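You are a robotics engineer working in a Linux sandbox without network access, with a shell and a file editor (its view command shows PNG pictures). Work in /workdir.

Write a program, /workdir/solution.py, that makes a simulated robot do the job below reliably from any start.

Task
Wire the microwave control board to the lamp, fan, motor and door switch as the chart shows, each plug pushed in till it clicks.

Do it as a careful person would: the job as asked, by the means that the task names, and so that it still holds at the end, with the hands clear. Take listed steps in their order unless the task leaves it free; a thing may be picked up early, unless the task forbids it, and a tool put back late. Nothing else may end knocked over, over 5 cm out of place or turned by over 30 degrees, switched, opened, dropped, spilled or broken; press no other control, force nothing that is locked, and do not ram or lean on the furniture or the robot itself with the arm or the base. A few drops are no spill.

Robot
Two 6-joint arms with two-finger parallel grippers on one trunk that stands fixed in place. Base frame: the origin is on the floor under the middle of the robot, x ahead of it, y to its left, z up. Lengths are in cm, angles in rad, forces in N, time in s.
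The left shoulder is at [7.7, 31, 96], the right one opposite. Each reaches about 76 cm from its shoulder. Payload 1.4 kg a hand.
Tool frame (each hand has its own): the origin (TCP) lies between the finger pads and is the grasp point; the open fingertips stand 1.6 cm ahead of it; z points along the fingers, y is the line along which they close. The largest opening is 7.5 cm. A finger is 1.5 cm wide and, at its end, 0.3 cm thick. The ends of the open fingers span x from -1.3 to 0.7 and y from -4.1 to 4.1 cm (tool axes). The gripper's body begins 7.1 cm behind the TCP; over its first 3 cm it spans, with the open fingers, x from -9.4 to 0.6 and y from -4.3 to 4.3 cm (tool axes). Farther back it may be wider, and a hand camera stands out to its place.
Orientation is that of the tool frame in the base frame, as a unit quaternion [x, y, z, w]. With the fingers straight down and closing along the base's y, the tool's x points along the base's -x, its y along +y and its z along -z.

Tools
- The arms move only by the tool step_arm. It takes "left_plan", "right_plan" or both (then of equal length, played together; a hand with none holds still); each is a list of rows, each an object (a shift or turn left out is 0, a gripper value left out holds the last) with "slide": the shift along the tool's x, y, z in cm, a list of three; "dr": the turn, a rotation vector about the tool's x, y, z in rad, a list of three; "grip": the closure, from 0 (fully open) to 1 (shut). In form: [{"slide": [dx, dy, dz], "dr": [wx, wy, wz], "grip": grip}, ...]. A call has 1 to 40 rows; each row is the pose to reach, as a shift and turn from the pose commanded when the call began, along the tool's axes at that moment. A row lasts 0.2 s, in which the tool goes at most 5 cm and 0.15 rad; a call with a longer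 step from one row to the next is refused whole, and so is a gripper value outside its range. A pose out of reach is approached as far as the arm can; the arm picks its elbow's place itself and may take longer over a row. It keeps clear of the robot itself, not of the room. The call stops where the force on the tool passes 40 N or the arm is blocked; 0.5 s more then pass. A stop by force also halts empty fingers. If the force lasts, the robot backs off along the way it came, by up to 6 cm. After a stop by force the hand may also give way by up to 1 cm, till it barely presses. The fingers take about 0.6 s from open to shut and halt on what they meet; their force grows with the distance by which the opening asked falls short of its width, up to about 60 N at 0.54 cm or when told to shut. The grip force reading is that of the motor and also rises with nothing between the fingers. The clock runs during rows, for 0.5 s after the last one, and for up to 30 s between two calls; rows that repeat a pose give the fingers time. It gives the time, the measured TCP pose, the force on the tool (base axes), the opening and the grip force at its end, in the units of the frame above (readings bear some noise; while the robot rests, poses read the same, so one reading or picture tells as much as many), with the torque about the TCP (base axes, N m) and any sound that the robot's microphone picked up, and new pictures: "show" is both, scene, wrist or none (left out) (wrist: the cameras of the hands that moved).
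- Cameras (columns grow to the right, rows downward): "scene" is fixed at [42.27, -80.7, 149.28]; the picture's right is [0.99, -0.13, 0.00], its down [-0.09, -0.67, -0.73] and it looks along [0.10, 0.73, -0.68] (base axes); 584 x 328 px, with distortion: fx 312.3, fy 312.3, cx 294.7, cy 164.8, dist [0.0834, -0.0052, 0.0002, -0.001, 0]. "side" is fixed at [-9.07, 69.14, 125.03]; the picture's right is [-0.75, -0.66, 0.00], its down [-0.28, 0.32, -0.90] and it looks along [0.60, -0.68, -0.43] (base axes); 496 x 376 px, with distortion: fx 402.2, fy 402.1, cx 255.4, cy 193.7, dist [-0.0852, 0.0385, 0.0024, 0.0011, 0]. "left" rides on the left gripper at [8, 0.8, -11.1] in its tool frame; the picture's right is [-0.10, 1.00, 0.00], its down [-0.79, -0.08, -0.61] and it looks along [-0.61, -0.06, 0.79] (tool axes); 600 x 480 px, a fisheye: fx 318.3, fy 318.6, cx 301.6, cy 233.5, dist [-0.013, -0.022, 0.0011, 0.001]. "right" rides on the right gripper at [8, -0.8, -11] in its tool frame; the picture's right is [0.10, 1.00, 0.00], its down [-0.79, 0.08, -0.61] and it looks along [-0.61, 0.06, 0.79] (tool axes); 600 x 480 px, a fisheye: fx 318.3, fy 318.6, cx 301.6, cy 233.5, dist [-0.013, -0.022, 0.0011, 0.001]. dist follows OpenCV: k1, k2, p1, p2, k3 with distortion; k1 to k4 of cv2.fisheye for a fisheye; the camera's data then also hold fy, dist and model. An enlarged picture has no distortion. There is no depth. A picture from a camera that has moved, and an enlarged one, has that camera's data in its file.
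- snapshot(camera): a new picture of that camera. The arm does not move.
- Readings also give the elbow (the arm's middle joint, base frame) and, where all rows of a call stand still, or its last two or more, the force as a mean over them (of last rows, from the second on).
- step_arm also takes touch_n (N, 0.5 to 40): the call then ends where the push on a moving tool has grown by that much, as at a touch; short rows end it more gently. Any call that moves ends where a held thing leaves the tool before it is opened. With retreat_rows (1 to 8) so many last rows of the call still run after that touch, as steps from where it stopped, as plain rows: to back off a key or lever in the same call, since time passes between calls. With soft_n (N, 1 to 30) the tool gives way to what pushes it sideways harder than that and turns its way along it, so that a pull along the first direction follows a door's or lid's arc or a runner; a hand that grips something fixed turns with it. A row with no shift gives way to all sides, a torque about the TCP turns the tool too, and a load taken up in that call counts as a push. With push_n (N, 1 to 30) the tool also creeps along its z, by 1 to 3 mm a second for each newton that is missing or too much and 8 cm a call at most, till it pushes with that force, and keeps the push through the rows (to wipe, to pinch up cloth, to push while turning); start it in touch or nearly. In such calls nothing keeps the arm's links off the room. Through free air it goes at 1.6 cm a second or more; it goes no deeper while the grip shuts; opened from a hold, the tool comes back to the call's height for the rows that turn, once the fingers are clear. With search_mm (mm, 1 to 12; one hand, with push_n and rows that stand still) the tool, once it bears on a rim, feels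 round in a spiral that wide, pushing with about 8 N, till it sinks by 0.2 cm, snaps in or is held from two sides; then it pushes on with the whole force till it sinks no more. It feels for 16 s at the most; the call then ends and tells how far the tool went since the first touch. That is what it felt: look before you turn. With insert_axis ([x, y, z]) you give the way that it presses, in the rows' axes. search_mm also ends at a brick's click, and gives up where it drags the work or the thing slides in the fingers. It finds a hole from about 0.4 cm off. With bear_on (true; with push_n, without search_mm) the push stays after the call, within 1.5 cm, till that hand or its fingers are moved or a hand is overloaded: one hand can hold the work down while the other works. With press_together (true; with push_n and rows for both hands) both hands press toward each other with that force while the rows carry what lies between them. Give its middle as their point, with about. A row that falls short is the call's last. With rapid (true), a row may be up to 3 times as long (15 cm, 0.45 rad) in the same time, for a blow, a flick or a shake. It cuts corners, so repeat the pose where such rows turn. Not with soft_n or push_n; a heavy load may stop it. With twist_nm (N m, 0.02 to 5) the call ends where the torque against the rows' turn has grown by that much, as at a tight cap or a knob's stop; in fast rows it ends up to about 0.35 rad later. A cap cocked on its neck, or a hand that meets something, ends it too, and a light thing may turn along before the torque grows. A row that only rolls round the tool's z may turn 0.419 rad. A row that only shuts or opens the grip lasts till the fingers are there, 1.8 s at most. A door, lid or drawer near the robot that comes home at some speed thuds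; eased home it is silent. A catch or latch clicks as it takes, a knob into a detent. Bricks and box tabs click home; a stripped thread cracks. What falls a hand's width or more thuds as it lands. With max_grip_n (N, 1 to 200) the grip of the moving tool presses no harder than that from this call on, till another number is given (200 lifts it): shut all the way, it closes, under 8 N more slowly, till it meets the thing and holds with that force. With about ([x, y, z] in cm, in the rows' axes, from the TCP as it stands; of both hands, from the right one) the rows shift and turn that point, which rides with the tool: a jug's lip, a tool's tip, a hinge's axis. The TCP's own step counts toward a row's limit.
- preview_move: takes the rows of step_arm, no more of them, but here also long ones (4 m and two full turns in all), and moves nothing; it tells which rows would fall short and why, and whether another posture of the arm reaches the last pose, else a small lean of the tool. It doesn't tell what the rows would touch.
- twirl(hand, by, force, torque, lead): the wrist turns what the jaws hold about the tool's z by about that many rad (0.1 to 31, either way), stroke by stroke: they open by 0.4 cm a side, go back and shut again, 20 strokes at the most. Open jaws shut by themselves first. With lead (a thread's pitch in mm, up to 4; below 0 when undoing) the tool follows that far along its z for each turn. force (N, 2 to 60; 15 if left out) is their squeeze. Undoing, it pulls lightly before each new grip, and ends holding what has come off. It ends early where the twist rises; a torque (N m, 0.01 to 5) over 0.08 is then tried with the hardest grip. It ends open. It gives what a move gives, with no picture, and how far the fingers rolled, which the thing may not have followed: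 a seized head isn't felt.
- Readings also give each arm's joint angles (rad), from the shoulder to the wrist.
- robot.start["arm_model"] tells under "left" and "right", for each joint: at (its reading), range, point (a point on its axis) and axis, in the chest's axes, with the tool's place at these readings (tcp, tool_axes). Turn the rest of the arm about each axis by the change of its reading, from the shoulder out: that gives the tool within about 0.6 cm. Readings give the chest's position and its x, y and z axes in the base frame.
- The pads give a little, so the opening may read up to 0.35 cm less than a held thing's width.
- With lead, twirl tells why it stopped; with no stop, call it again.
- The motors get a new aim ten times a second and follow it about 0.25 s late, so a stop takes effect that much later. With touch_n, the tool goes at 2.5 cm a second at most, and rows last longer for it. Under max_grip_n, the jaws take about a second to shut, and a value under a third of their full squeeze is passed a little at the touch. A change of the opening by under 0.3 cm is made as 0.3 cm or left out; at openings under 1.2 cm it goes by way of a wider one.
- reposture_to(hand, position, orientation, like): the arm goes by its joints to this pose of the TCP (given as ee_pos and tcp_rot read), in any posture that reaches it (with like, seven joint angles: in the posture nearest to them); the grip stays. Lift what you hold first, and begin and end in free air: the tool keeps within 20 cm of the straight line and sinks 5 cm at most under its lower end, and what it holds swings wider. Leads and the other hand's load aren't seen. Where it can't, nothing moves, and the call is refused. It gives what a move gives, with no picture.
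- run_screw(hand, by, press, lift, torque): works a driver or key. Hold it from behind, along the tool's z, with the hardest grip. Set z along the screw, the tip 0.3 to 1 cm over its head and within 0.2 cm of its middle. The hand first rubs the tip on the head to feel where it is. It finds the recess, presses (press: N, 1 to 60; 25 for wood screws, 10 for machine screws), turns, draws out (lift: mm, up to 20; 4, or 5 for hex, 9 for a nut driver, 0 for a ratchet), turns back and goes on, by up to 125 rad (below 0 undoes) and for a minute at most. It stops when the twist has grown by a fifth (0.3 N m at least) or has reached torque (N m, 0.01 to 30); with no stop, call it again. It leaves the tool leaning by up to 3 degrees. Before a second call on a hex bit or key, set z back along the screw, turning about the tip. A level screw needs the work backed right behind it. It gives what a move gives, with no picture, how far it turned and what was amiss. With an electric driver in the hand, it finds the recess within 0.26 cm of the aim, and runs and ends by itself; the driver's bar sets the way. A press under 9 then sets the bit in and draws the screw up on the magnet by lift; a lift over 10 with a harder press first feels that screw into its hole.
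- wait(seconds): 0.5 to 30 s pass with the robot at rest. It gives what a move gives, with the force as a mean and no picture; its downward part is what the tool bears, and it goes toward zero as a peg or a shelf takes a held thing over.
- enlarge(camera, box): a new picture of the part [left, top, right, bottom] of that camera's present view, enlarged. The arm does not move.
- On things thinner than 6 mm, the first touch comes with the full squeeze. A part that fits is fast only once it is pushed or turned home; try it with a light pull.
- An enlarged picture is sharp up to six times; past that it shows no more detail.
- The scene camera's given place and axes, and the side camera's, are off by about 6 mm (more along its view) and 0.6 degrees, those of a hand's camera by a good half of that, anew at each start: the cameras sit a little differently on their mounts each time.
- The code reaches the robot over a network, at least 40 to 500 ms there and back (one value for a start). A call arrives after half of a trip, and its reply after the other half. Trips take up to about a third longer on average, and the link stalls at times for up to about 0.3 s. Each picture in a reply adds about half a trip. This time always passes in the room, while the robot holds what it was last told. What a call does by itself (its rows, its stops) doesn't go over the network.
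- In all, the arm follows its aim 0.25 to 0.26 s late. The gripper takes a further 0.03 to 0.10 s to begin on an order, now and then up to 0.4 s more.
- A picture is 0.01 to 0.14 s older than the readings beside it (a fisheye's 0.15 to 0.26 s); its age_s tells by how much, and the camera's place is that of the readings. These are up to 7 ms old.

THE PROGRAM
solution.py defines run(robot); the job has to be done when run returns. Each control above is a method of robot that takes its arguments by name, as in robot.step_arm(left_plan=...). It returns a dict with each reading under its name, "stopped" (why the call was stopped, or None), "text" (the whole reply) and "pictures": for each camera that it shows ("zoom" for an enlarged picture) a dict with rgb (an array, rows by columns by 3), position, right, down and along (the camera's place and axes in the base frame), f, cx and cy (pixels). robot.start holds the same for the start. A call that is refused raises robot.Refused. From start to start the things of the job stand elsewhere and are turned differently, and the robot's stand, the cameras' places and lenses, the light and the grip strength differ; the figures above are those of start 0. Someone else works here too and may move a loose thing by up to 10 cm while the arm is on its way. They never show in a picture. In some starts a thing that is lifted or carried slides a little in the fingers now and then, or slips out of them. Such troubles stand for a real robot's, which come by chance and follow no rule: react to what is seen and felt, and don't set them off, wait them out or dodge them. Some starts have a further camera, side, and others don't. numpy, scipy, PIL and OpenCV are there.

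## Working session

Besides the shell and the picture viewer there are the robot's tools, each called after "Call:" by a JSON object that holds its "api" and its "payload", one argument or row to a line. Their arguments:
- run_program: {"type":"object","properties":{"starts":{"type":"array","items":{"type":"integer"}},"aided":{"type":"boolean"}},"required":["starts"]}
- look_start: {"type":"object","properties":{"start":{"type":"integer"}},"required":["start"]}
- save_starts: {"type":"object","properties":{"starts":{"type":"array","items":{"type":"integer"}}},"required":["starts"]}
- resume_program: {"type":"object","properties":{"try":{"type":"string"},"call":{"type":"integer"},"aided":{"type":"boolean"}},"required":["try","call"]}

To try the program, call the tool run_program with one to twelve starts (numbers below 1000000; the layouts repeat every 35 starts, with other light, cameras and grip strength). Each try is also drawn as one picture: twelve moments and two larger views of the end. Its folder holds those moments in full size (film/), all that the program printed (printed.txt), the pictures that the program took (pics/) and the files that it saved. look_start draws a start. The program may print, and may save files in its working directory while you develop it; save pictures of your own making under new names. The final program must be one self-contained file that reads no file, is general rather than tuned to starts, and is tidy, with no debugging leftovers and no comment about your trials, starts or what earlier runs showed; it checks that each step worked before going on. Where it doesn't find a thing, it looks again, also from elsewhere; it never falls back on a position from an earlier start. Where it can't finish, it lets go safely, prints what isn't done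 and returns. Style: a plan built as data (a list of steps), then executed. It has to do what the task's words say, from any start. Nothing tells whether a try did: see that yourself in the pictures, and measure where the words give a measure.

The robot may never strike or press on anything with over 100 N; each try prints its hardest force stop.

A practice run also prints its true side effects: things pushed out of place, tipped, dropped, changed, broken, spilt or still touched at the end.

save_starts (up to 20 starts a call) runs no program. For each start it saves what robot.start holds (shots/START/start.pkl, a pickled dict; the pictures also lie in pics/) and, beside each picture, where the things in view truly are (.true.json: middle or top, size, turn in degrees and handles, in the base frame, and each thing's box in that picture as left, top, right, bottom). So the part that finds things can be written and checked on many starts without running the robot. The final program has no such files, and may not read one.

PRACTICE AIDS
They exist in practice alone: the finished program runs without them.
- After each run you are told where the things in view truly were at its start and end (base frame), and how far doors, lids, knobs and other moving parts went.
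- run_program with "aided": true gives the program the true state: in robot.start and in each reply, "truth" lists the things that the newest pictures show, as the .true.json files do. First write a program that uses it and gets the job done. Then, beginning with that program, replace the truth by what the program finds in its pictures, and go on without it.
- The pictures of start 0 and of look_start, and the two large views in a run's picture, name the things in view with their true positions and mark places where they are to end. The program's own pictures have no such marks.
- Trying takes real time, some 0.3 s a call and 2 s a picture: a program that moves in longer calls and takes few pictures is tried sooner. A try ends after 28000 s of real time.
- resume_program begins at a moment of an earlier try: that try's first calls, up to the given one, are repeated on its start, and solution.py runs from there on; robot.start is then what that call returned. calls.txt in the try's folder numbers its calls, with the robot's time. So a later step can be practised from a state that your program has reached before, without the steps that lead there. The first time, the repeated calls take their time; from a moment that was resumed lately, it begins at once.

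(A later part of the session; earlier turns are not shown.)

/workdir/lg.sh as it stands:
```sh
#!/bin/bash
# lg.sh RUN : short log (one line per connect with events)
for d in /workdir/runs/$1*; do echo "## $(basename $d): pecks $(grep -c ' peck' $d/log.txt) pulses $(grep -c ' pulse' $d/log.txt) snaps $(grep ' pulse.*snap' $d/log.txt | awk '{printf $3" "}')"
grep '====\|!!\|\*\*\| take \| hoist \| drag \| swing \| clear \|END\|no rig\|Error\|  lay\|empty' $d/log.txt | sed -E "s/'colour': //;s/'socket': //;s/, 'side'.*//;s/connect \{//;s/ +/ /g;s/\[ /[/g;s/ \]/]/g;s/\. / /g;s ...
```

```bash
cd /workdir; ./lg.sh 035 | sed -E 's/\[-?[0-9.]+ -?[0-9.]+ -?[0-9.]+\] ([0-9.]+ [0-9]+ )/\1/g' | cut -c1-900 | awk '/^## /{p=($2~/118|128|130|108/)} p'
```

```text
## 035_start108: pecks 13 pulses 16 snaps 25 25 28 25 28 28 25 25 28 25 
 | 16 hoist blue [49.53 34.82 -73.3] 17.5 10 | 16 clear [34 30 -63.3] plugs to [50.88 33.2] 89 | 32 hoist yellow [43.87 44.12 38.3] 18.1 10 | 32 clear [48 52 10.9] plugs to [57.55 37.72] 52 | 49 hoist yellow [45.87 50.03 60.5] 18.7 10 | 49 clear [34 56 72.3] plugs to [47.66 45.58] 61
 151 red, 2 | 155 insert right(45,-23,-20;-0,-0) 0.52 | 210 !! green harness: the lead is out of reach
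 256 green, 5 | 259 drag None(42,-16,-83;0,-1) None | 259 drag right [35.17 -9 -46.7] [-0 -8.6 -0] to [44 -28 0.8] 10.8 | 269 ** step_arm None heard: pop | 276 drag None(40,-9,1;0,7) None | 276 drag right [33.36 -10.51 33.7] [-0 -8.6 -0] to [36 0 75.4] 7.5 | 292 insert right(41,-20,3;0,2) 0.44
 387 yellow, 3 | 390 insert left(48,50,50;0,-1) 0.44 | 430 hoist blue [40.49 15.65 34.2] 17.9 4 | 430 clear [34 42 -86.3] plugs to [44.99 29.66] 79 | 440 ** step_arm None heard: pop
 446 blue, 1 | 449 lift left(47,35,3;89,0) 0.44 | 462 lay [36 30 1.4] 62.0 | 472 insert left(35,29,4;0,0) 0.44
 570 yellow, 0 | 573 socket 0 empty 0.0 TRUE [1.44 9.21 -2.86] | 576 insert left(45,33,73;-1,-4) 0.44
 631 green, 7 | 634 socket 7 empty 0.0 TRUE [-4.61 13.21 -2.86] | 637 drag None(40,-3,-18;2,2) None | 637 drag right [34.01 -11.2 37.4] [-0 -8.6 -0] to [40 -18 -45.3] 9.8 | 646 ** step_arm None heard: pop | 653 drag None(43,-5,20;-12,31) None | 653 drag right [39.72 -13.49 26.3] [-0 -8.6 -0] to [38 -20 -73.8] 9.5 | 670 drag None(42,-5,38;27,30) None | 670 drag right [39.35 -13.16 65.8] [-0 -8.6 -0] to [42 -24 -45.1] 9.2 | 683 ** step_arm None heard: pop | 691 drag None(42,-12,-98;-3,-6) None | 691 drag right [35.32 -4.6 20.8] [-0 -8.6 -0] to [38 -26 -73.7] 12.6 | 708 drag None(43,-15,4;-42,19) None | 708 drag right [38.83 -17.53 17.1] [-0 -8.6 -0] to [44 -24 0.9] 6.0 | 725 drag None(42,-10,-7;-41,2) None | 725 drag right [35.31 -13.49 30.6] [-0 -8.6 -0] to [36 -16 -73.4] 9.8 | 744 drag None(42,-10,-1;-1,1) None | 744 drag right [37.8 -15.52 -17.3] [-0 -8.6 -0] to [38 -6 75.2] 12.0 | 762 
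 885 green, 5 | 888 socket 5 empty 0.0 TRUE [-5.57 -4.98 -2.86] | 892 drag None(39,-6,16;-2,-1) None | 892 drag right [33.5 -9.54 -34.5] [-0 -8.6 -0] to [36 -4 75.3] 8.0 | 895 !! green harness: the lead isnt where it was | 901 drag None(39,-7,15;-3,-1) None | 901 drag right [35.25 -9.05 66.3] [-0 -8.6 -0] to [38 -2 46.5] 5.8 | 901 END 1210 cpu 77 18:39:22
## 035_start118: pecks 7 pulses 13 snaps 31 28 28 25 28 25 28 
 | 5 no rig 0.0 0.27 | 16 swing [-7.88 -24.77] 0.44 2.38 [-0.3 -1.12 2.13] | 34 hoist green [45.16 -16.3 45] 18.0 10 | 34 clear [34 -36 99.1] plugs to [48.57 -26.89] 57 | 57 swing [-25.32 -8.15] 0.44 2.38 [0.45 -0.96 4.65]
 124 green, 5 | 127 insert right(50,-28,-7;-1,1) 0.44 | 164 hoist red [54.31 -22.07 -84.5] 17.0 4 | 164 clear [34 -22 -61.3] plugs to [50.81 -25.54] 29
 221 red, 2 | 224 move right(48,-28,-43;-1,0) 0.44 | 236 lay [36 -20 -9.3] 0.0 | 250 insert left(35,-20,-12;-1,3) 0.6 | 268 no rig 0.24 0.35 | 268 !! red harness: the rig is out of sight | 269 lay [40 16 -9.8] 0.0 | 281 move left(39,15,37;-89,2) 0.44 | 295 lay [38 12 -26.1] 62.0 | 305 move left(39,13,-8;77,2) 0.44 | 333 lay [36 10 -6.1] -62.0 | 344 move left(36,8,-3;84,2) 0.44 | 361 lay [38 10 -52.2] 62.0 | 370 move left(38,11,-32;77,2) 0.44 | 388 lay [36 16 -5.9] -62.0 | 399 move left(36,14,5;79,2) 0.44 | 413 lay [36 14 -51.9] 62.0 | 424 move left(37,14,-47;89,2) 0.52 | 438 lay [38 18 -26.4] -62.0 | 450 move left(38,16,-24;81,2) 0.52 | 472 lay [36 8 -6.4] 62.0 | 481 move right(37,8,-38;84,1) 0.44 | 514 lay [36 6 39.8] -62.0 | 523 drag None(36,4,-16;80,2) None | 524 drag left [31.24 3.7 45.4] [-0 -8.6 -0] to [40 12 10] 6.5 | 542 move right(38,11,11;-89,1) 0.44 | 556 lay [36 6 39.6] -62.0
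 624 blue, 4 | 627 insert left(51,48,43;-0,0) 0.44 | 670 hoist yellow [59.37 41.47 47.5] 18.1 4 | 670 clear [38 42 59.7] plugs to [55.04 39.83] 29
 772 red, 2 | 778 drag None(39,3,-20;-1,-17) None | 779 drag left [33.01 3.31 19.8] [-0 -8.6 -0] to [36 8 64.8] 6.1 | 798 move left(34,6,22;-89,2) 0.44 | 809 lay [36 6 -6] -62.0 | 818 move left(36,4,-2;59,2) 0.44 | 845 lay [36 10 -26.4] 62.0 | 854 move left(38,11,-18;72,3) 0.68 | 867 lay [36 18 -6.2] -62.0 | 876 drag None(36,16,23;46,-13) None | 876 drag left [31.89 10.99 71.7] [-0 -8.6 -0] to [42 18 39.2] 7.8 | 892 drag None(42,15,5;66,0) None | 892 drag left [38.68 14.33 47.6] [-0 -8.6 -0] to [40 14 -80.8] 4.8 | 901 END 1267 cpu 80 18:37:50
## 035_start128: pecks 2 pulses 2 snaps 25 25 
 | 18 hoist blue [50.03 28 86.6] 18.5 4 | 18 clear [34 30 72.9] plugs to [51.16 30.83] 30
 79 blue, 4 | 82 insert left(50,34,36;1,0) 0.44 | 117 hoist yellow [51 21.67 -157] 18.5 14 | 117 clear [34 38 179.2] plugs to [48.67 29.06] 43 | 134 hoist yellow [61.93 41.36 -163.1] 11.8 4 | 134 clear [46 56 -89.7] plugs to [43.15 39.06] 60
 149 yellow, 0 | 153 drag None(46,38,-93;60,-4) None | 153 !! yellow harness: there is no free place for the plug | 157 drag None(46,47,-120;1,-0) None | 157 !! yellow harness: there is no free place for the plug | 163 drag None(46,37,-92;53,-2) None | 163 !! yellow harness: there is no free place for the plug | 167 drag None(46,47,-119;3,0) None | 167 !! yellow harness: there is no free place for the plug | 170 drag None(46,48,-124;29,16) None | 170 !! yellow harness: there is no free place for the plug | 174 drag None(46,38,-92;59,-3) None | 174 !! yellow harness: there is no free place for the plug | 178 drag None(46,37,-93;54,-3) None | 178 !! yellow harness: there is no free place for the plug | 178 END 299 cpu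 80 18:20:41
## 035_start130: pecks 7 pulses 13 snaps 25 28 28 25 31 25 31 
 | 8 hoist red [53.16 -35.01 86.1] 18.8 10 | 8 clear [46 -42 98] plugs to [61.2 -33.98] 44 | 26 hoist red [46.37 -40.99 95.6] 18.5 10 | 26 clear [34 -44 88.7] plugs to [50.11 -38.03] 43 | 58 swing [9.06 26.08] 0.44 2.38 [0.31 1.05 2.95] | 76 hoist blue [52.16 21.43 -41] 18.4 10 | 76 clear [48 24 -53.4] plugs to [64.36 29.26] 76 | 93 hoist blue [48.36 24.39 -61.9] 18.3 10 | 93 clear [48 24 -60.4] plugs to [63.86 29.59] 78 | 116 swing [27.06 9.46] 0.44 2.38 [0.09 1.49 4.47]
 246 red, 2 | 249 insert right(51,-39,-62;-0,1) 0.44 | 288 hoist yellow [34.47 26.28 -62] 18.6 4 | 288 clear [34 30 -74.7] plugs to [50.31 32.57] 52 | 303 hoist yellow [34.12 30.94 74.7] 18.3 4 | 303 clear [34 50 18.9] plugs to [45.04 36.84] 38
 358 yellow, 3 | 361 insert left(48,38,9;-1,0) 0.44 | 393 hoist blue [53.97 30.1 20.9] 10.9 4 | 393 clear [34 44 -2.9] plugs to [49.41 36.39] 32 | 412 hoist blue [47.19 30.34 137.3] 16.3 4 | 412 clear [34 44 101.5] plugs to [49.04 35.7] 31
 470 blue, 4 | 483 drag None(55,24,17;89,-17) None | 483 !! blue harness: the lead is out of reach | 494 drag None(55,24,17;89,-18) None | 494 !! blue harness: the lead is out of reach | 523 drag None(54,24,13;-89,5) None | 523 !! blue harness: the lead is out of reach | 554 !! blue harness: the lead is out of reach | 557 drag None(55,24,17;88,-18) None | 557 !! blue harness: the lead is out of reach | 570 drag None(54,24,15;-89,-2) None | 570 !! blue harness: the lead is out of reach | 581 drag None(55,24,17;90,-17) None | 581 !! blue harness: the lead is out of reach | 581 END 842 cpu 71 18:29:38
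```

```bash
cd /workdir && wc -l src/*.py && cat src/a_vision.py
```

```text
  461 src/a_vision.py
  264 src/b_hand.py
  888 src/c_job.py
   38 src/d_plan.py
 1651 total
"""Wire the microwave control board: plug four two-ended harnesses into the test rig as the chart shows.

Lengths are in cm and angles in rad. A pose is a 4 x 4 matrix. The frames of the rig and of a plug have
x along the way a plug goes in, y to the left and z up.
"""
import re
from itertools import combinations, product

import cv2
import numpy as np
from numpy.linalg import inv, norm
from scipy.sparse.csgraph import dijkstra, minimum_spanning_tree
from scipy.spatial import ConvexHull
from scipy.spatial.distance import cdist
from scipy.spatial.transform import Rotation

# ---------------------------------------------------------------- geometry


def rot(vector):
    return Rotation.from_rotvec(vector).as_matrix()


def rotvec(R):
    return Rotation.from_matrix(R).as_rotvec()


def pose(R=np.eye(3), p=(0, 0, 0)):
    T = np.eye(4)
    T[:3, :3], T[:3, 3] = R, p
    return T


def shift(x=0.0, y=0.0, z=0.0):
    return pose(p=(x, y, z))


def turn(x=0.0, y=0.0, z=0.0):
    return pose(rot([x, y, z]))


def twist(v):
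    return pose(rot(v[3:]), v[:3])


def untwist(T):
    return np.r_[T[:3, 3], rotvec(T[:3, :3])]


def apply(T, points):
    return np.asarray(points) @ T[:3, :3].T + T[:3, 3]


def unit(v):
    return v / np.maximum(norm(v, axis=-1, keepdims=True), 1e-12)


def heading(T):
    return np.arctan2(T[1, 0], T[0, 0])


def level(x, y, z, yaw=0.0):
    return pose(rot([0, 0, yaw]), (x, y, z))


def upright(T):
    return level(*T[:3, 3], heading(T))


def apart(A, B):
    return norm(A[:3, 3] - B[:3, 3])


def gap(points, others):
    """The least distance between two sets of points."""
    return cdist(np.reshape(points, (-1, 3)), np.reshape(others, (-1, 3))).min(initial=99)


def blend(A, B, t):
    """The pose at the share t of the straight way from A to B."""
    return pose(rot(rotvec(B[:3, :3] @ A[:3, :3].T) * t) @ A[:3, :3], A[:3, 3] + (B[:3, 3] - A[:3, 3]) * t)


# ---------------------------------------------------------------- pictures

# Paints as (lightness, hue in degrees, chroma) against the grey table, in log-opponent colour.
PAINTS = dict(table=(0, 0, 0), white=(0.25, 0, 0), label=(0.08, 0, 0), black=(-0.65, 0, 0), wood=(0, 68, 0.42),
              pcb=(-0.2, 172, 0.5), relay=(-0.1, -118, 0.5), yellow=(0, 84, 1.0), blue=(-0.18, -118, 0.64),
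              red=(-0.3, 34, 0.88), green=(-0.24, 153, 0.44))
OPPONENT = np.array([[0.2, 0.2, 0.2], [0.71, -0.71, 0], [0.41, 0.41, -0.82]], np.float32)


def paint_tone(name):
    light, hue, chroma = PAINTS[name]
    return np.array([light, chroma * np.cos(np.radians(hue)), chroma * np.sin(np.radians(hue))])


class View:
    """A picture with its lens. Its tone is given against the grey of the table."""

    def __init__(self, picture, grey=None):
        self.rgb = picture["rgb"]
        axes = np.array([picture["right"], picture["down"], picture["along"]]).T
        self.given = pose(Rotation.from_matrix(axes).as_matrix(), picture["position"])
        self.f = np.array([picture["f"], picture.get("fy", picture["f"])])
        self.c = np.array([picture["cx"], picture["cy"]])
        self.lens = [*picture["dist"][::-1], 1] if picture.get("model") == "fisheye" else None
        self.scale = max(1.0, self.f[0] / 640)
        tone = np.log(cv2.GaussianBlur(self.rgb.astype(np.float32), (0, 0), 0.7) + 12) @ OPPONENT.T
        if grey is None:
            grey = np.median(tone[(tone[..., 0] > 2.5) & (norm(tone[..., 1:], axis=2) < 0.25)], axis=0)
        self.grey, self.tone = grey, tone - grey
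        self.size = np.array(tone.shape[1::-1])

    def project(self, X):
        if self.lens is None:
            return X[..., :2] / np.maximum(X[..., 2:], 1e-3) * self.f + self.c
        r = np.maximum(np.hypot(X[..., 0], X[..., 1]), 1e-9)
        a = np.minimum(np.arctan2(r, X[..., 2]), 1.4)
        return X[..., :2] * (a * np.polyval(self.lens, a * a) / r)[..., None] * self.f + self.c

    def ray(self, uv):
        m = (np.asarray(uv, float) - self.c) / self.f
        if self.lens is not None:
            r = a = np.maximum(norm(m, axis=-1, keepdims=True), 1e-9)
            for _ in range(5):
                a = np.minimum(r / np.polyval(self.lens, a * a), 1.4)
            m = m * np.tan(a) / r
        return unit(np.concatenate([m, np.ones_like(m[..., :1])], axis=-1))

    def shows(self, uv, margin=3):
        inside = ((uv > margin) & (uv < self.size - 1 - margin)).all(axis=-1)
        return inside if self.lens is None else inside & (norm(uv - self.c, axis=-1) < 0.99 * self.f[0] - margin)

    def mask(self, paint, share=0.5):
        """The pixels that have a paint's hue and that share of its chroma."""
        _, hue, chroma = PAINTS[paint]
        a, b = self.tone[..., 1], self.tone[..., 2]
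        off = (np.degrees(np.arctan2(b, a)) - hue + 180) % 360 - 180
        return ((np.abs(off) < (10 if paint == "yellow" else 16)) & (np.hypot(a, b) > share * chroma)).astype(np.uint8)


def sample(image, uv):
    uv = uv.astype(np.float32)
    return cv2.remap(image, uv[..., 0], uv[..., 1], cv2.INTER_LINEAR, borderMode=cv2.BORDER_REPLICATE)


def block(xs, ys, zs, radius=0.0):
    """The corners of a box, with its edges rounded by the radius."""
    arc = np.radians([0, 30, 60, 90]) if radius else [0.0]
    ball = radius * np.array([(np.cos(a) * np.cos(b), np.sin(a) * np.cos(b), np.sin(b)) for a in arc for b in arc])
    middle, half = np.mean([xs, ys, zs], axis=1), np.ptp([xs, ys, zs], axis=1) / 2 - radius
    return np.concatenate([middle + (half + ball) * (x, y, z) for x in (-1, 1) for y in (-1, 1) for z in (-1, 1)])


def rod(*rings):
    """The corners of a twelve-sided rod along x, from rings (x, radius)."""
    return np.array([(x, r * np.cos(a), r * np.sin(a)) for x, r in rings for a in np.arange(12) * np.pi / 6])


def both(half):
    return -half, half


class Model:
    """A thing made of convex parts (paint, corners). A part with no paint only hides."""

    def __init__(self, parts, spacing):
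        self.tones = np.array([paint_tone(p) if p else [np.nan] * 3 for p, _ in parts] + [paint_tone("table")])
        planes, edges = [], []
        for paint, corners in parts:
            hull = ConvexHull(corners)
            planes.append(np.unique(hull.equations.round(6), axis=0))
            for i, neighbours in enumerate(hull.neighbors if paint else ()):
                for j in neighbours[neighbours > i]:
                    a, b = corners[np.intersect1d(hull.simplices[i], hull.simplices[j])]
                    if norm(a - b) > 0.14 and norm(hull.equations[i] - hull.equations[j]) > 1e-3:
                        count = int(np.clip(norm(a - b) / spacing, 2 + (norm(a - b) > 0.5), 17 / spacing))
                        for t in (np.arange(count) + 0.8) / (count + 0.6):
                            edges.append([*(a + t * (b - a)), *unit(b - a), *hull.equations[i], *hull.equations[j]])
        self.planes, self.first = np.concatenate(planes), np.cumsum([0] + [len(p) for p in planes[:-1]])
        self.points, self.along, self.face_a, self.face_b = np.split(np.array(edges), [3, 6, 10], axis=1)

    def cast(self, eye, rays):
        """The part that each ray meets first (-1 for none), and how far off."""
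        rate = rays @ self.planes[:, :3].T + 1e-12
        t = -(self.planes @ [*eye, 1]) / rate
        near = np.maximum.reduceat(np.where(rate < 0, t, -1e6), self.first, axis=1)
        far = np.minimum.reduceat(np.where(rate > 0, t, 1e6), self.first, axis=1)
        t = np.where((near <= far) & (near > 0), near, 1e6)
        return np.where(t.min(axis=1) < 1e6, t.argmin(axis=1), -1), t.min(axis=1)

    def distance(self, points):
        """How far points lie outside the thing, at least."""
        return np.maximum.reduceat(points @ self.planes[:, :3].T + self.planes[:, 3], self.first, axis=1).min(axis=1)

    def covers(self, T, X):
        """Which points in the camera's frame lie behind the thing, with the thing at T."""
        back = inv(T)
        return self.cast(back[:3, 3], unit(X @ back[:3, :3].T))[1] < norm(X, axis=1)

    def outline(self, T, hidden=None, view=None):
        """The edge points seen with the model at T in the camera: places, directions across, steps in tone."""
        eye = inv(T)[:, 3]
        rim = (self.face_a @ eye > 0) != (self.face_b @ eye > 0)
        if view is not None:
            rim &= view.shows(view.project(apply(T, self.points)))
        points, rays = self.points[rim], self.points[rim] - eye[:3]
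        across = unit(np.cross(self.along[rim], rays))
        (a, ta), (b, tb) = (self.cast(eye[:3], unit(rays + s * across)) for s in (0.001, -0.001))
        step = np.nan_to_num(self.tones[a] - self.tones[b])
        seen = (np.minimum(ta, tb) > norm(rays, axis=1) - 0.03) & (norm(step, axis=1) > 0.12)
        if hidden is not None:
            seen &= ~hidden(apply(T, points))
        return points[seen], across[seen], step[seen]


def find_edges(view, T, points, across, step, reach):
    """Look across each outline point for its step in tone. Gives the pixels, the normals and which were found."""
    uv = view.project(apply(T, points))
    t = unit(view.project(apply(T, points + 0.01 * np.cross(across, unit(points - inv(T)[:3, 3])))) - uv)
    n = np.c_[-t[:, 1], t[:, 0]]
    n *= np.sign(((view.project(apply(T, points + 0.01 * across)) - uv) * n).sum(axis=1))[:, None]
    gap = int(round(6 * np.sqrt(view.scale)))
    way = np.arange(-int(2 * reach) - gap, int(2 * reach) + gap + 1) / 2
    line = uv[:, None] + n[:, None] * way[:, None]
    profile = sum(sample(view.tone, line + (k * view.scale * t)[:, None]) for k in (-1, 0, 1)) / 3
    profile = (profile * (step / (step ** 2).sum(axis=1)[:, None])[:, None]).sum(axis=2)
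    rise, way = profile[:, gap:] - profile[:, :-gap], (way[gap:] + way[:-gap]) / 2
    mid = rise[:, 1:-1]
    merit = np.minimum(mid, 0.6) * (1 - 0.5 * (way[1:-1] / (reach + gap / 4)) ** 2)
    merit = np.where((mid >= rise[:, 2:]) & (mid > rise[:, :-2]), merit, 0)
    j, rows = merit.argmax(axis=1) + 1, np.arange(len(uv))
    a, b, c = rise[rows, j - 1], rise[rows, j], rise[rows, j + 1]
    offset = way[j] + np.clip(0.25 * (a - c) / np.minimum(a - 2 * b + c, -1e-6), -0.5, 0.5)
    return uv + n * offset[:, None], n, merit.max(axis=1) > 0.15


def fit(pairs, T, spread, hidden=None, prior=None, reaches=(7, 4, 3, 2)):
    """Refine a thing's pose T in the camera by its edges, from pairs of model and view. It is held near the prior
    by the spread of each of its six freedoms. Gives the pose and the share of the outline that is borne out."""
    prior, stiffness = T if prior is None else prior, 1 / np.square(spread)
    for reach in reaches:
        matches, total = [], 0
        for model, view in pairs:
            points, across, step = model.outline(T, hidden, view)
            if len(points):
                uv, n, found = find_edges(view, T, points, across, step, reach * view.scale)
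                matches.append((view, points[found], uv[found], n[found]))
                total += len(points)
        if total < 20:
            return T, 0.0

        def misses(T):
            return np.concatenate([((v.project(apply(T, P)) - uv) * n).sum(axis=1) / v.scale for v, P, uv, n in matches])

        for width in (0.5, 0.5, 0.3, 0.3):
            r = misses(T)
            J = np.array([misses(T @ twist(d)) - r for d in np.eye(6) * 1e-4]).T / 1e-4
            w = 4 / (1 + (r / (width * reach)) ** 2) ** 2
            T = T @ twist(-np.linalg.solve(J.T @ (J * w[:, None]) + np.diag(stiffness),
                                           J.T @ (w * r) + stiffness * untwist(inv(prior) @ T)))
    return T, (np.abs(misses(T)) < 1).sum() / total


def best_pose(model, view, poses, sway, hidden=None, blur=2.5):
    """Of the poses, each with the camera swayed by up to that angle, the one whose outline lies best on edges."""
    image = cv2.GaussianBlur(view.tone, (0, 0), blur)
    slopes = [cv2.Sobel(image, cv2.CV_32F, dx, 1 - dx, scale=blur / 3.2) for dx in (1, 0)]
    count = int(sway * view.f[0] / (1.3 * blur))
    angles = np.arange(-count, count + 1) * 1.3 * blur / view.f[0]
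    sways = Rotation.from_rotvec([(x, y, 0) for x in angles for y in angles]).as_matrix()
    ranked = []
    for T in poses:
        outline = model.outline(T, hidden)
        keep = np.flatnonzero(view.shows(view.project(apply(T, outline[0])), -10))
        if len(keep) < 20:
            ranked.append((0.0, T))
            continue
        points, across, step = (a[keep[::1 + len(keep) // 300]] for a in outline)
        X = apply(T, points)
        n = unit(view.project(apply(T, points + 0.01 * across)) - view.project(X))
        uv = view.project(np.einsum("kij,nj->kni", sways, X))
        step = step / (step ** 2).sum(axis=1)[:, None]
        rise = sum((sample(slopes[k], uv) * step).sum(axis=2) * n[:, k] for k in (0, 1))
        merit = (np.clip(rise, -0.3, 0.6) * view.shows(uv)).mean(axis=1)
        ranked.append((merit.max(), pose(sways[merit.argmax()]) @ T))
    return [T for _, T in sorted(ranked, key=lambda item: -item[0])]


# ---------------------------------------------------------------- the things

TABLE = 74.0                                       # height of the bench
FACE, HOLE = -5.72, 3.56                           # the sockets' fronts and the height of their holes, in the rig
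END = 23.5                                         # half the rig's length
SOCKETS = (20.5, 13.0, 5.7, 1.9, -1.9, -5.7, -13.0, -20.5)   # from left to right, as on the chart
SHOULDER, TIP = 0.8, 1.6                           # where a plug's body and its nose end, from its middle
LEAD = 37.0                                        # length of a harness between the middles of its plugs
COLOURS = ("yellow", "blue", "green", "red")


def rig_model(spacing):
    boxes = [("wood", both(5.74), both(END), (0.2, 2.0)), ("pcb", (-5.6, 4.0), both(8.47), (2.46, 2.62)),
             ("relay", (0.75, 3.47), (3.48, 6.78), (2.62, 5.0)),
             (None, (-1.5, 5.7), (9.5, 16.5), (2, 7.2)), (None, (0, 4), (18.8, 22.4), (2, 7.2)),
             (None, (-0.5, 5), (-15.6, -10.4), (2, 4)), (None, (0, 4), (-22, -19), (2, 3.6)),
             (None, (0.5, 4.2), (-6.8, 2.5), (2.6, 4.3))]
    for y in SOCKETS:
        boxes += [("white", (FACE, FACE + 1.7), (y - 1.19, y + 1.19), (2.62 if abs(y) < 8 else 2.0, 4.58)),
                  ("black", (FACE - 0.001, FACE), (y - 0.565, y + 0.565), (HOLE - 0.36, HOLE + 0.36)),
                  ("label", (-5.741, -5.74), (y - 1.695, y + 1.695), (0.53, 1.7))]
    return Model([(paint, block(*ranges)) for paint, *ranges in boxes], spacing)


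def plug_model(colour):
    return Model([(colour, block((-1.6, SHOULDER), both(0.745), both(0.655), 0.11)),
                  ("white", block((SHOULDER - 0.01, TIP - 0.03), both(0.505), both(0.302))),
                  ("black", rod((-1.59, 0.339), (-2.3, 0.339), (-2.35, 0.29))),
                  (None, rod((-2.34, 0.23), (-3.8, 0.3))),
                  *((colour, block((x - 0.046, x + 0.046), both(0.78), both(0.66))) for x in (-1.25, -0.95, -0.65))], 0.07)


RIG, RIG_CLOSE = rig_model(0.35), rig_model(0.1)
PLUGS = {colour: plug_model(colour) for colour in COLOURS}
PLUG_HULL = Model([("black", block((-1.7, SHOULDER + 0.05), both(0.83), both(0.72))),
                   ("black", block((-4, TIP), both(0.55), both(0.35)))], 1.0)


def on_plane(camera, rays, z):
    """Where rays of a camera meet the level plane at height z."""
    d = rays @ camera[:3, :3].T
    return camera[:3, 3] + d * ((z - camera[2, 3]) / np.minimum(d[..., 2:], -1e-3))


def thick_spots(view, camera, colour, z):
    """The places at height z where a patch of that colour is as thick as a plug, the thickest first."""
    mask = cv2.morphologyEx(view.mask(colour), cv2.MORPH_CLOSE, np.ones((3, 3), np.uint8))
    depth = cv2.GaussianBlur(cv2.distanceTransform(np.pad(mask, 1), cv2.DIST_L2, 5)[1:-1, 1:-1], (0, 0), view.scale)
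    v, u = np.nonzero((depth >= cv2.dilate(depth, np.ones((5, 5), np.uint8))) & (depth > 1.5))
    rays = view.ray(np.c_[u, v])
    places = on_plane(camera, rays, z)
    radii = depth[v, u] * norm(places - camera[:3, 3], axis=1) / view.f[0]
    if view.lens is None:
        radii *= rays[:, 2] ** 1.5
    spots = []
    for i in np.argsort(-radii):
        if 0.42 < radii[i] < 1.35 and all(norm(places[i] - p) > 1.5 for p in spots):
            spots.append(places[i])
    return spots


def thinned(points, cell):
    """The mean of the points in each cell of a grid."""
    group = np.unique(np.round(points / cell), axis=0, return_inverse=True)[1].ravel()
    return np.array([np.bincount(group, points[:, k]) for k in range(3)]).T / np.bincount(group)[:, None]


def trace(points, starts, bridge=2.5):
    """How far along a lead each of its points lies from the nearest start; inf where a gap wider than the bridge
    cuts it off from them."""
    if not len(points) or not len(starts):
        return np.full(len(points), np.inf)
    spans = cdist(points, points)
    linked = (spans < 1) | (minimum_spanning_tree(spans).toarray() > 0) & (spans < bridge)
    return dijkstra(spans * linked, directed=False, indices=cdist(starts, points).argmin(axis=1), min_only=True)


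def passes_under(points, others):
    """How often a lead is cut off from view by another."""
    tree = minimum_spanning_tree(cdist(points, points)).tocoo()
    return sum(0.33 < length < 1.2 and gap((points[i] + points[j]) / 2, others) < 0.2
               for i, j, length in zip(tree.row, tree.col, tree.data))


def thin_stretches(places):
    """From the places of a lead's pixels, level poses along its straight stretches, about a centimetre apart."""
    places, stretches = thinned(places, 0.08), []
    for seed in thinned(places, 1.0):
        near = places[norm(places - seed, axis=1) < 1.5]
        if len(near) > 12:
            sizes, axes = np.linalg.eigh(np.cov(near.T))
            if sizes[2] > 0.65 ** 2 and sizes[1] < 0.27 ** 2:
                stretches.append(level(*near.mean(axis=0), np.arctan2(axes[1, 2], axes[0, 2])))
    return stretches


def plug_marks(view, T, colour):
    """How well a plug at T in the camera has its colour on the body, a pale nose and a dark boot (0 to 1)."""
    model, eye = PLUGS[colour], inv(T)[:3, 3]
    grid = np.stack(np.meshgrid(np.arange(-2.15, 1.6, 0.1), (-0.2, 0, 0.2), (-0.15, 0.15)), axis=-1).reshape(-1, 3)
    box, _ = model.cast(eye, unit(grid - eye))
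    uv = view.project(apply(T, grid))[None]
    tone, painted = sample(view.tone, uv)[0], sample(view.mask(colour), uv)[0] > 0
    body = (box == 0) | (box > 3)
    if body.sum() < 4:
        return 0.0
    light = np.median(tone[body, 0]) - PAINTS[colour][0]
    pale = (norm(tone[:, 1:], axis=1) < 0.6 * PAINTS[colour][2]) & (tone[:, 0] > light - 0.1)
    parts = [painted[body], pale[box == 1], (tone[:, 0] < light - 0.3)[box == 2]]
    return np.mean([part.mean() for part in parts if len(part) > 3])


def plug_skin(view, T):
    """The fine pattern on the back of a plug at T in the camera, as a unit vector."""
    grid = np.stack(np.meshgrid(-1.6, np.arange(-0.6, 0.61, 0.025), np.arange(-0.3, 1.3, 0.025)), axis=-1)[:, 0]
    light = sample(view.tone, view.project(apply(T, grid)))[..., 0]
    return unit((cv2.GaussianBlur(light, (0, 0), 1) - cv2.GaussianBlur(light, (0, 0), 4)).ravel())


def find_plug(view, camera, colour, spot, hidden=None, yaws=np.arange(0, 6.28, 0.2618)):
    """Fit a plug that lies near a spot: flat, on its side or tilted by its lead. Gives its pose in the camera and
    the fit's merit."""
    model, best = PLUGS[colour], (None, 0.0)
    blur = 0.09 * view.f[0] / norm(spot - camera[:3, 3])
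    for tilts in ([(0, 0), (90, 0)], [(45, 0), (-45, 0), (0, 28), (90, 28), (0, -24), (90, -24)]):
        for roll, slope in np.radians(tilts):
            poses = [inv(camera) @ level(*spot, yaw) @ turn(y=slope) @ shift(0.4) @ turn(x=roll) for yaw in yaws]
            for T in best_pose(model, view, poses, 0.6 / norm(spot - camera[:3, 3]), hidden, max(blur, 1.2))[:3]:
                T, merit = fit([(model, view)], T, (1, 1, 1, 0.07, 0.07, 0.2), hidden, reaches=(6, 4, 3, 2, 2))
                merit *= min(1.0, 0.15 + plug_marks(view, T, colour))
                if merit > best[1]:
                    best = (T, merit)
        if best[1] > 0.9:
            break
    return best


def find_rig(view, camera, hidden):
    """Search a wide picture for the rig by its green board. Gives its pose in the camera and the fit's merit."""
    mask = cv2.morphologyEx(view.mask("pcb"), cv2.MORPH_CLOSE, np.ones((5, 5), np.uint8))
    count, labels, stats, _ = cv2.connectedComponentsWithStats(cv2.morphologyEx(mask, cv2.MORPH_OPEN, np.ones((5, 5), np.uint8)))
    best = (None, 0.0)
    for label in 1 + np.argsort(-stats[1:, cv2.CC_STAT_AREA])[:2]:
        v, u = np.nonzero(labels == label)
        x, y, _ = np.median(on_plane(camera, view.ray(np.c_[u, v]), TABLE + 2.6), axis=0)
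        poses = [inv(camera) @ level(x, y, TABLE + dz, yaw) @ shift(1) for yaw in np.arange(-0.6, 0.61, 0.04) for dz in (-1, 1)]
        for T in best_pose(RIG, view, poses, 0.12, hidden, 3.0)[:3]:
            found = fit([(RIG, view)], T, (3, 3, 3, 0.2, 0.2, 0.2), hidden, reaches=(9, 7, 5, 4, 3, 2))
            best = max(best, found, key=lambda item: item[1])
        if best[1] > 0.55:
            break
    return best


def behind_gripper(mount, width):
    """A test for the points in a hand camera's frame that its own gripper hides."""
    eye = mount[:3, 3]

    def hidden(X):
        d = apply(mount, X) - eye
        d = np.where(np.abs(d) < 1e-6, 1e-6, d)
        t = (0.65 - eye[0]) / d[:, 0]
        out, z = np.abs(eye[1] + t * d[:, 1]) - width / 2, eye[2] + t * d[:, 2]
        hit = (t > 0) & (t < 1.1) & ((z < -3.3) & (out < 3.6) | (z < 1.8) & (out > -0.1) & (out < 1.1 - 0.4 * z))
        for side in (-1, 1):
            t = (side * (width / 2 - 0.1) - eye[1]) / d[:, 1]
            x, z = eye[0] + t * d[:, 0], eye[2] + t * d[:, 2]
            hit |= (t > 0) & (t < 1) & (z < 1.8) & (x < 0.8) & (x > z - 2.1)
        return hit

    return hidden
```

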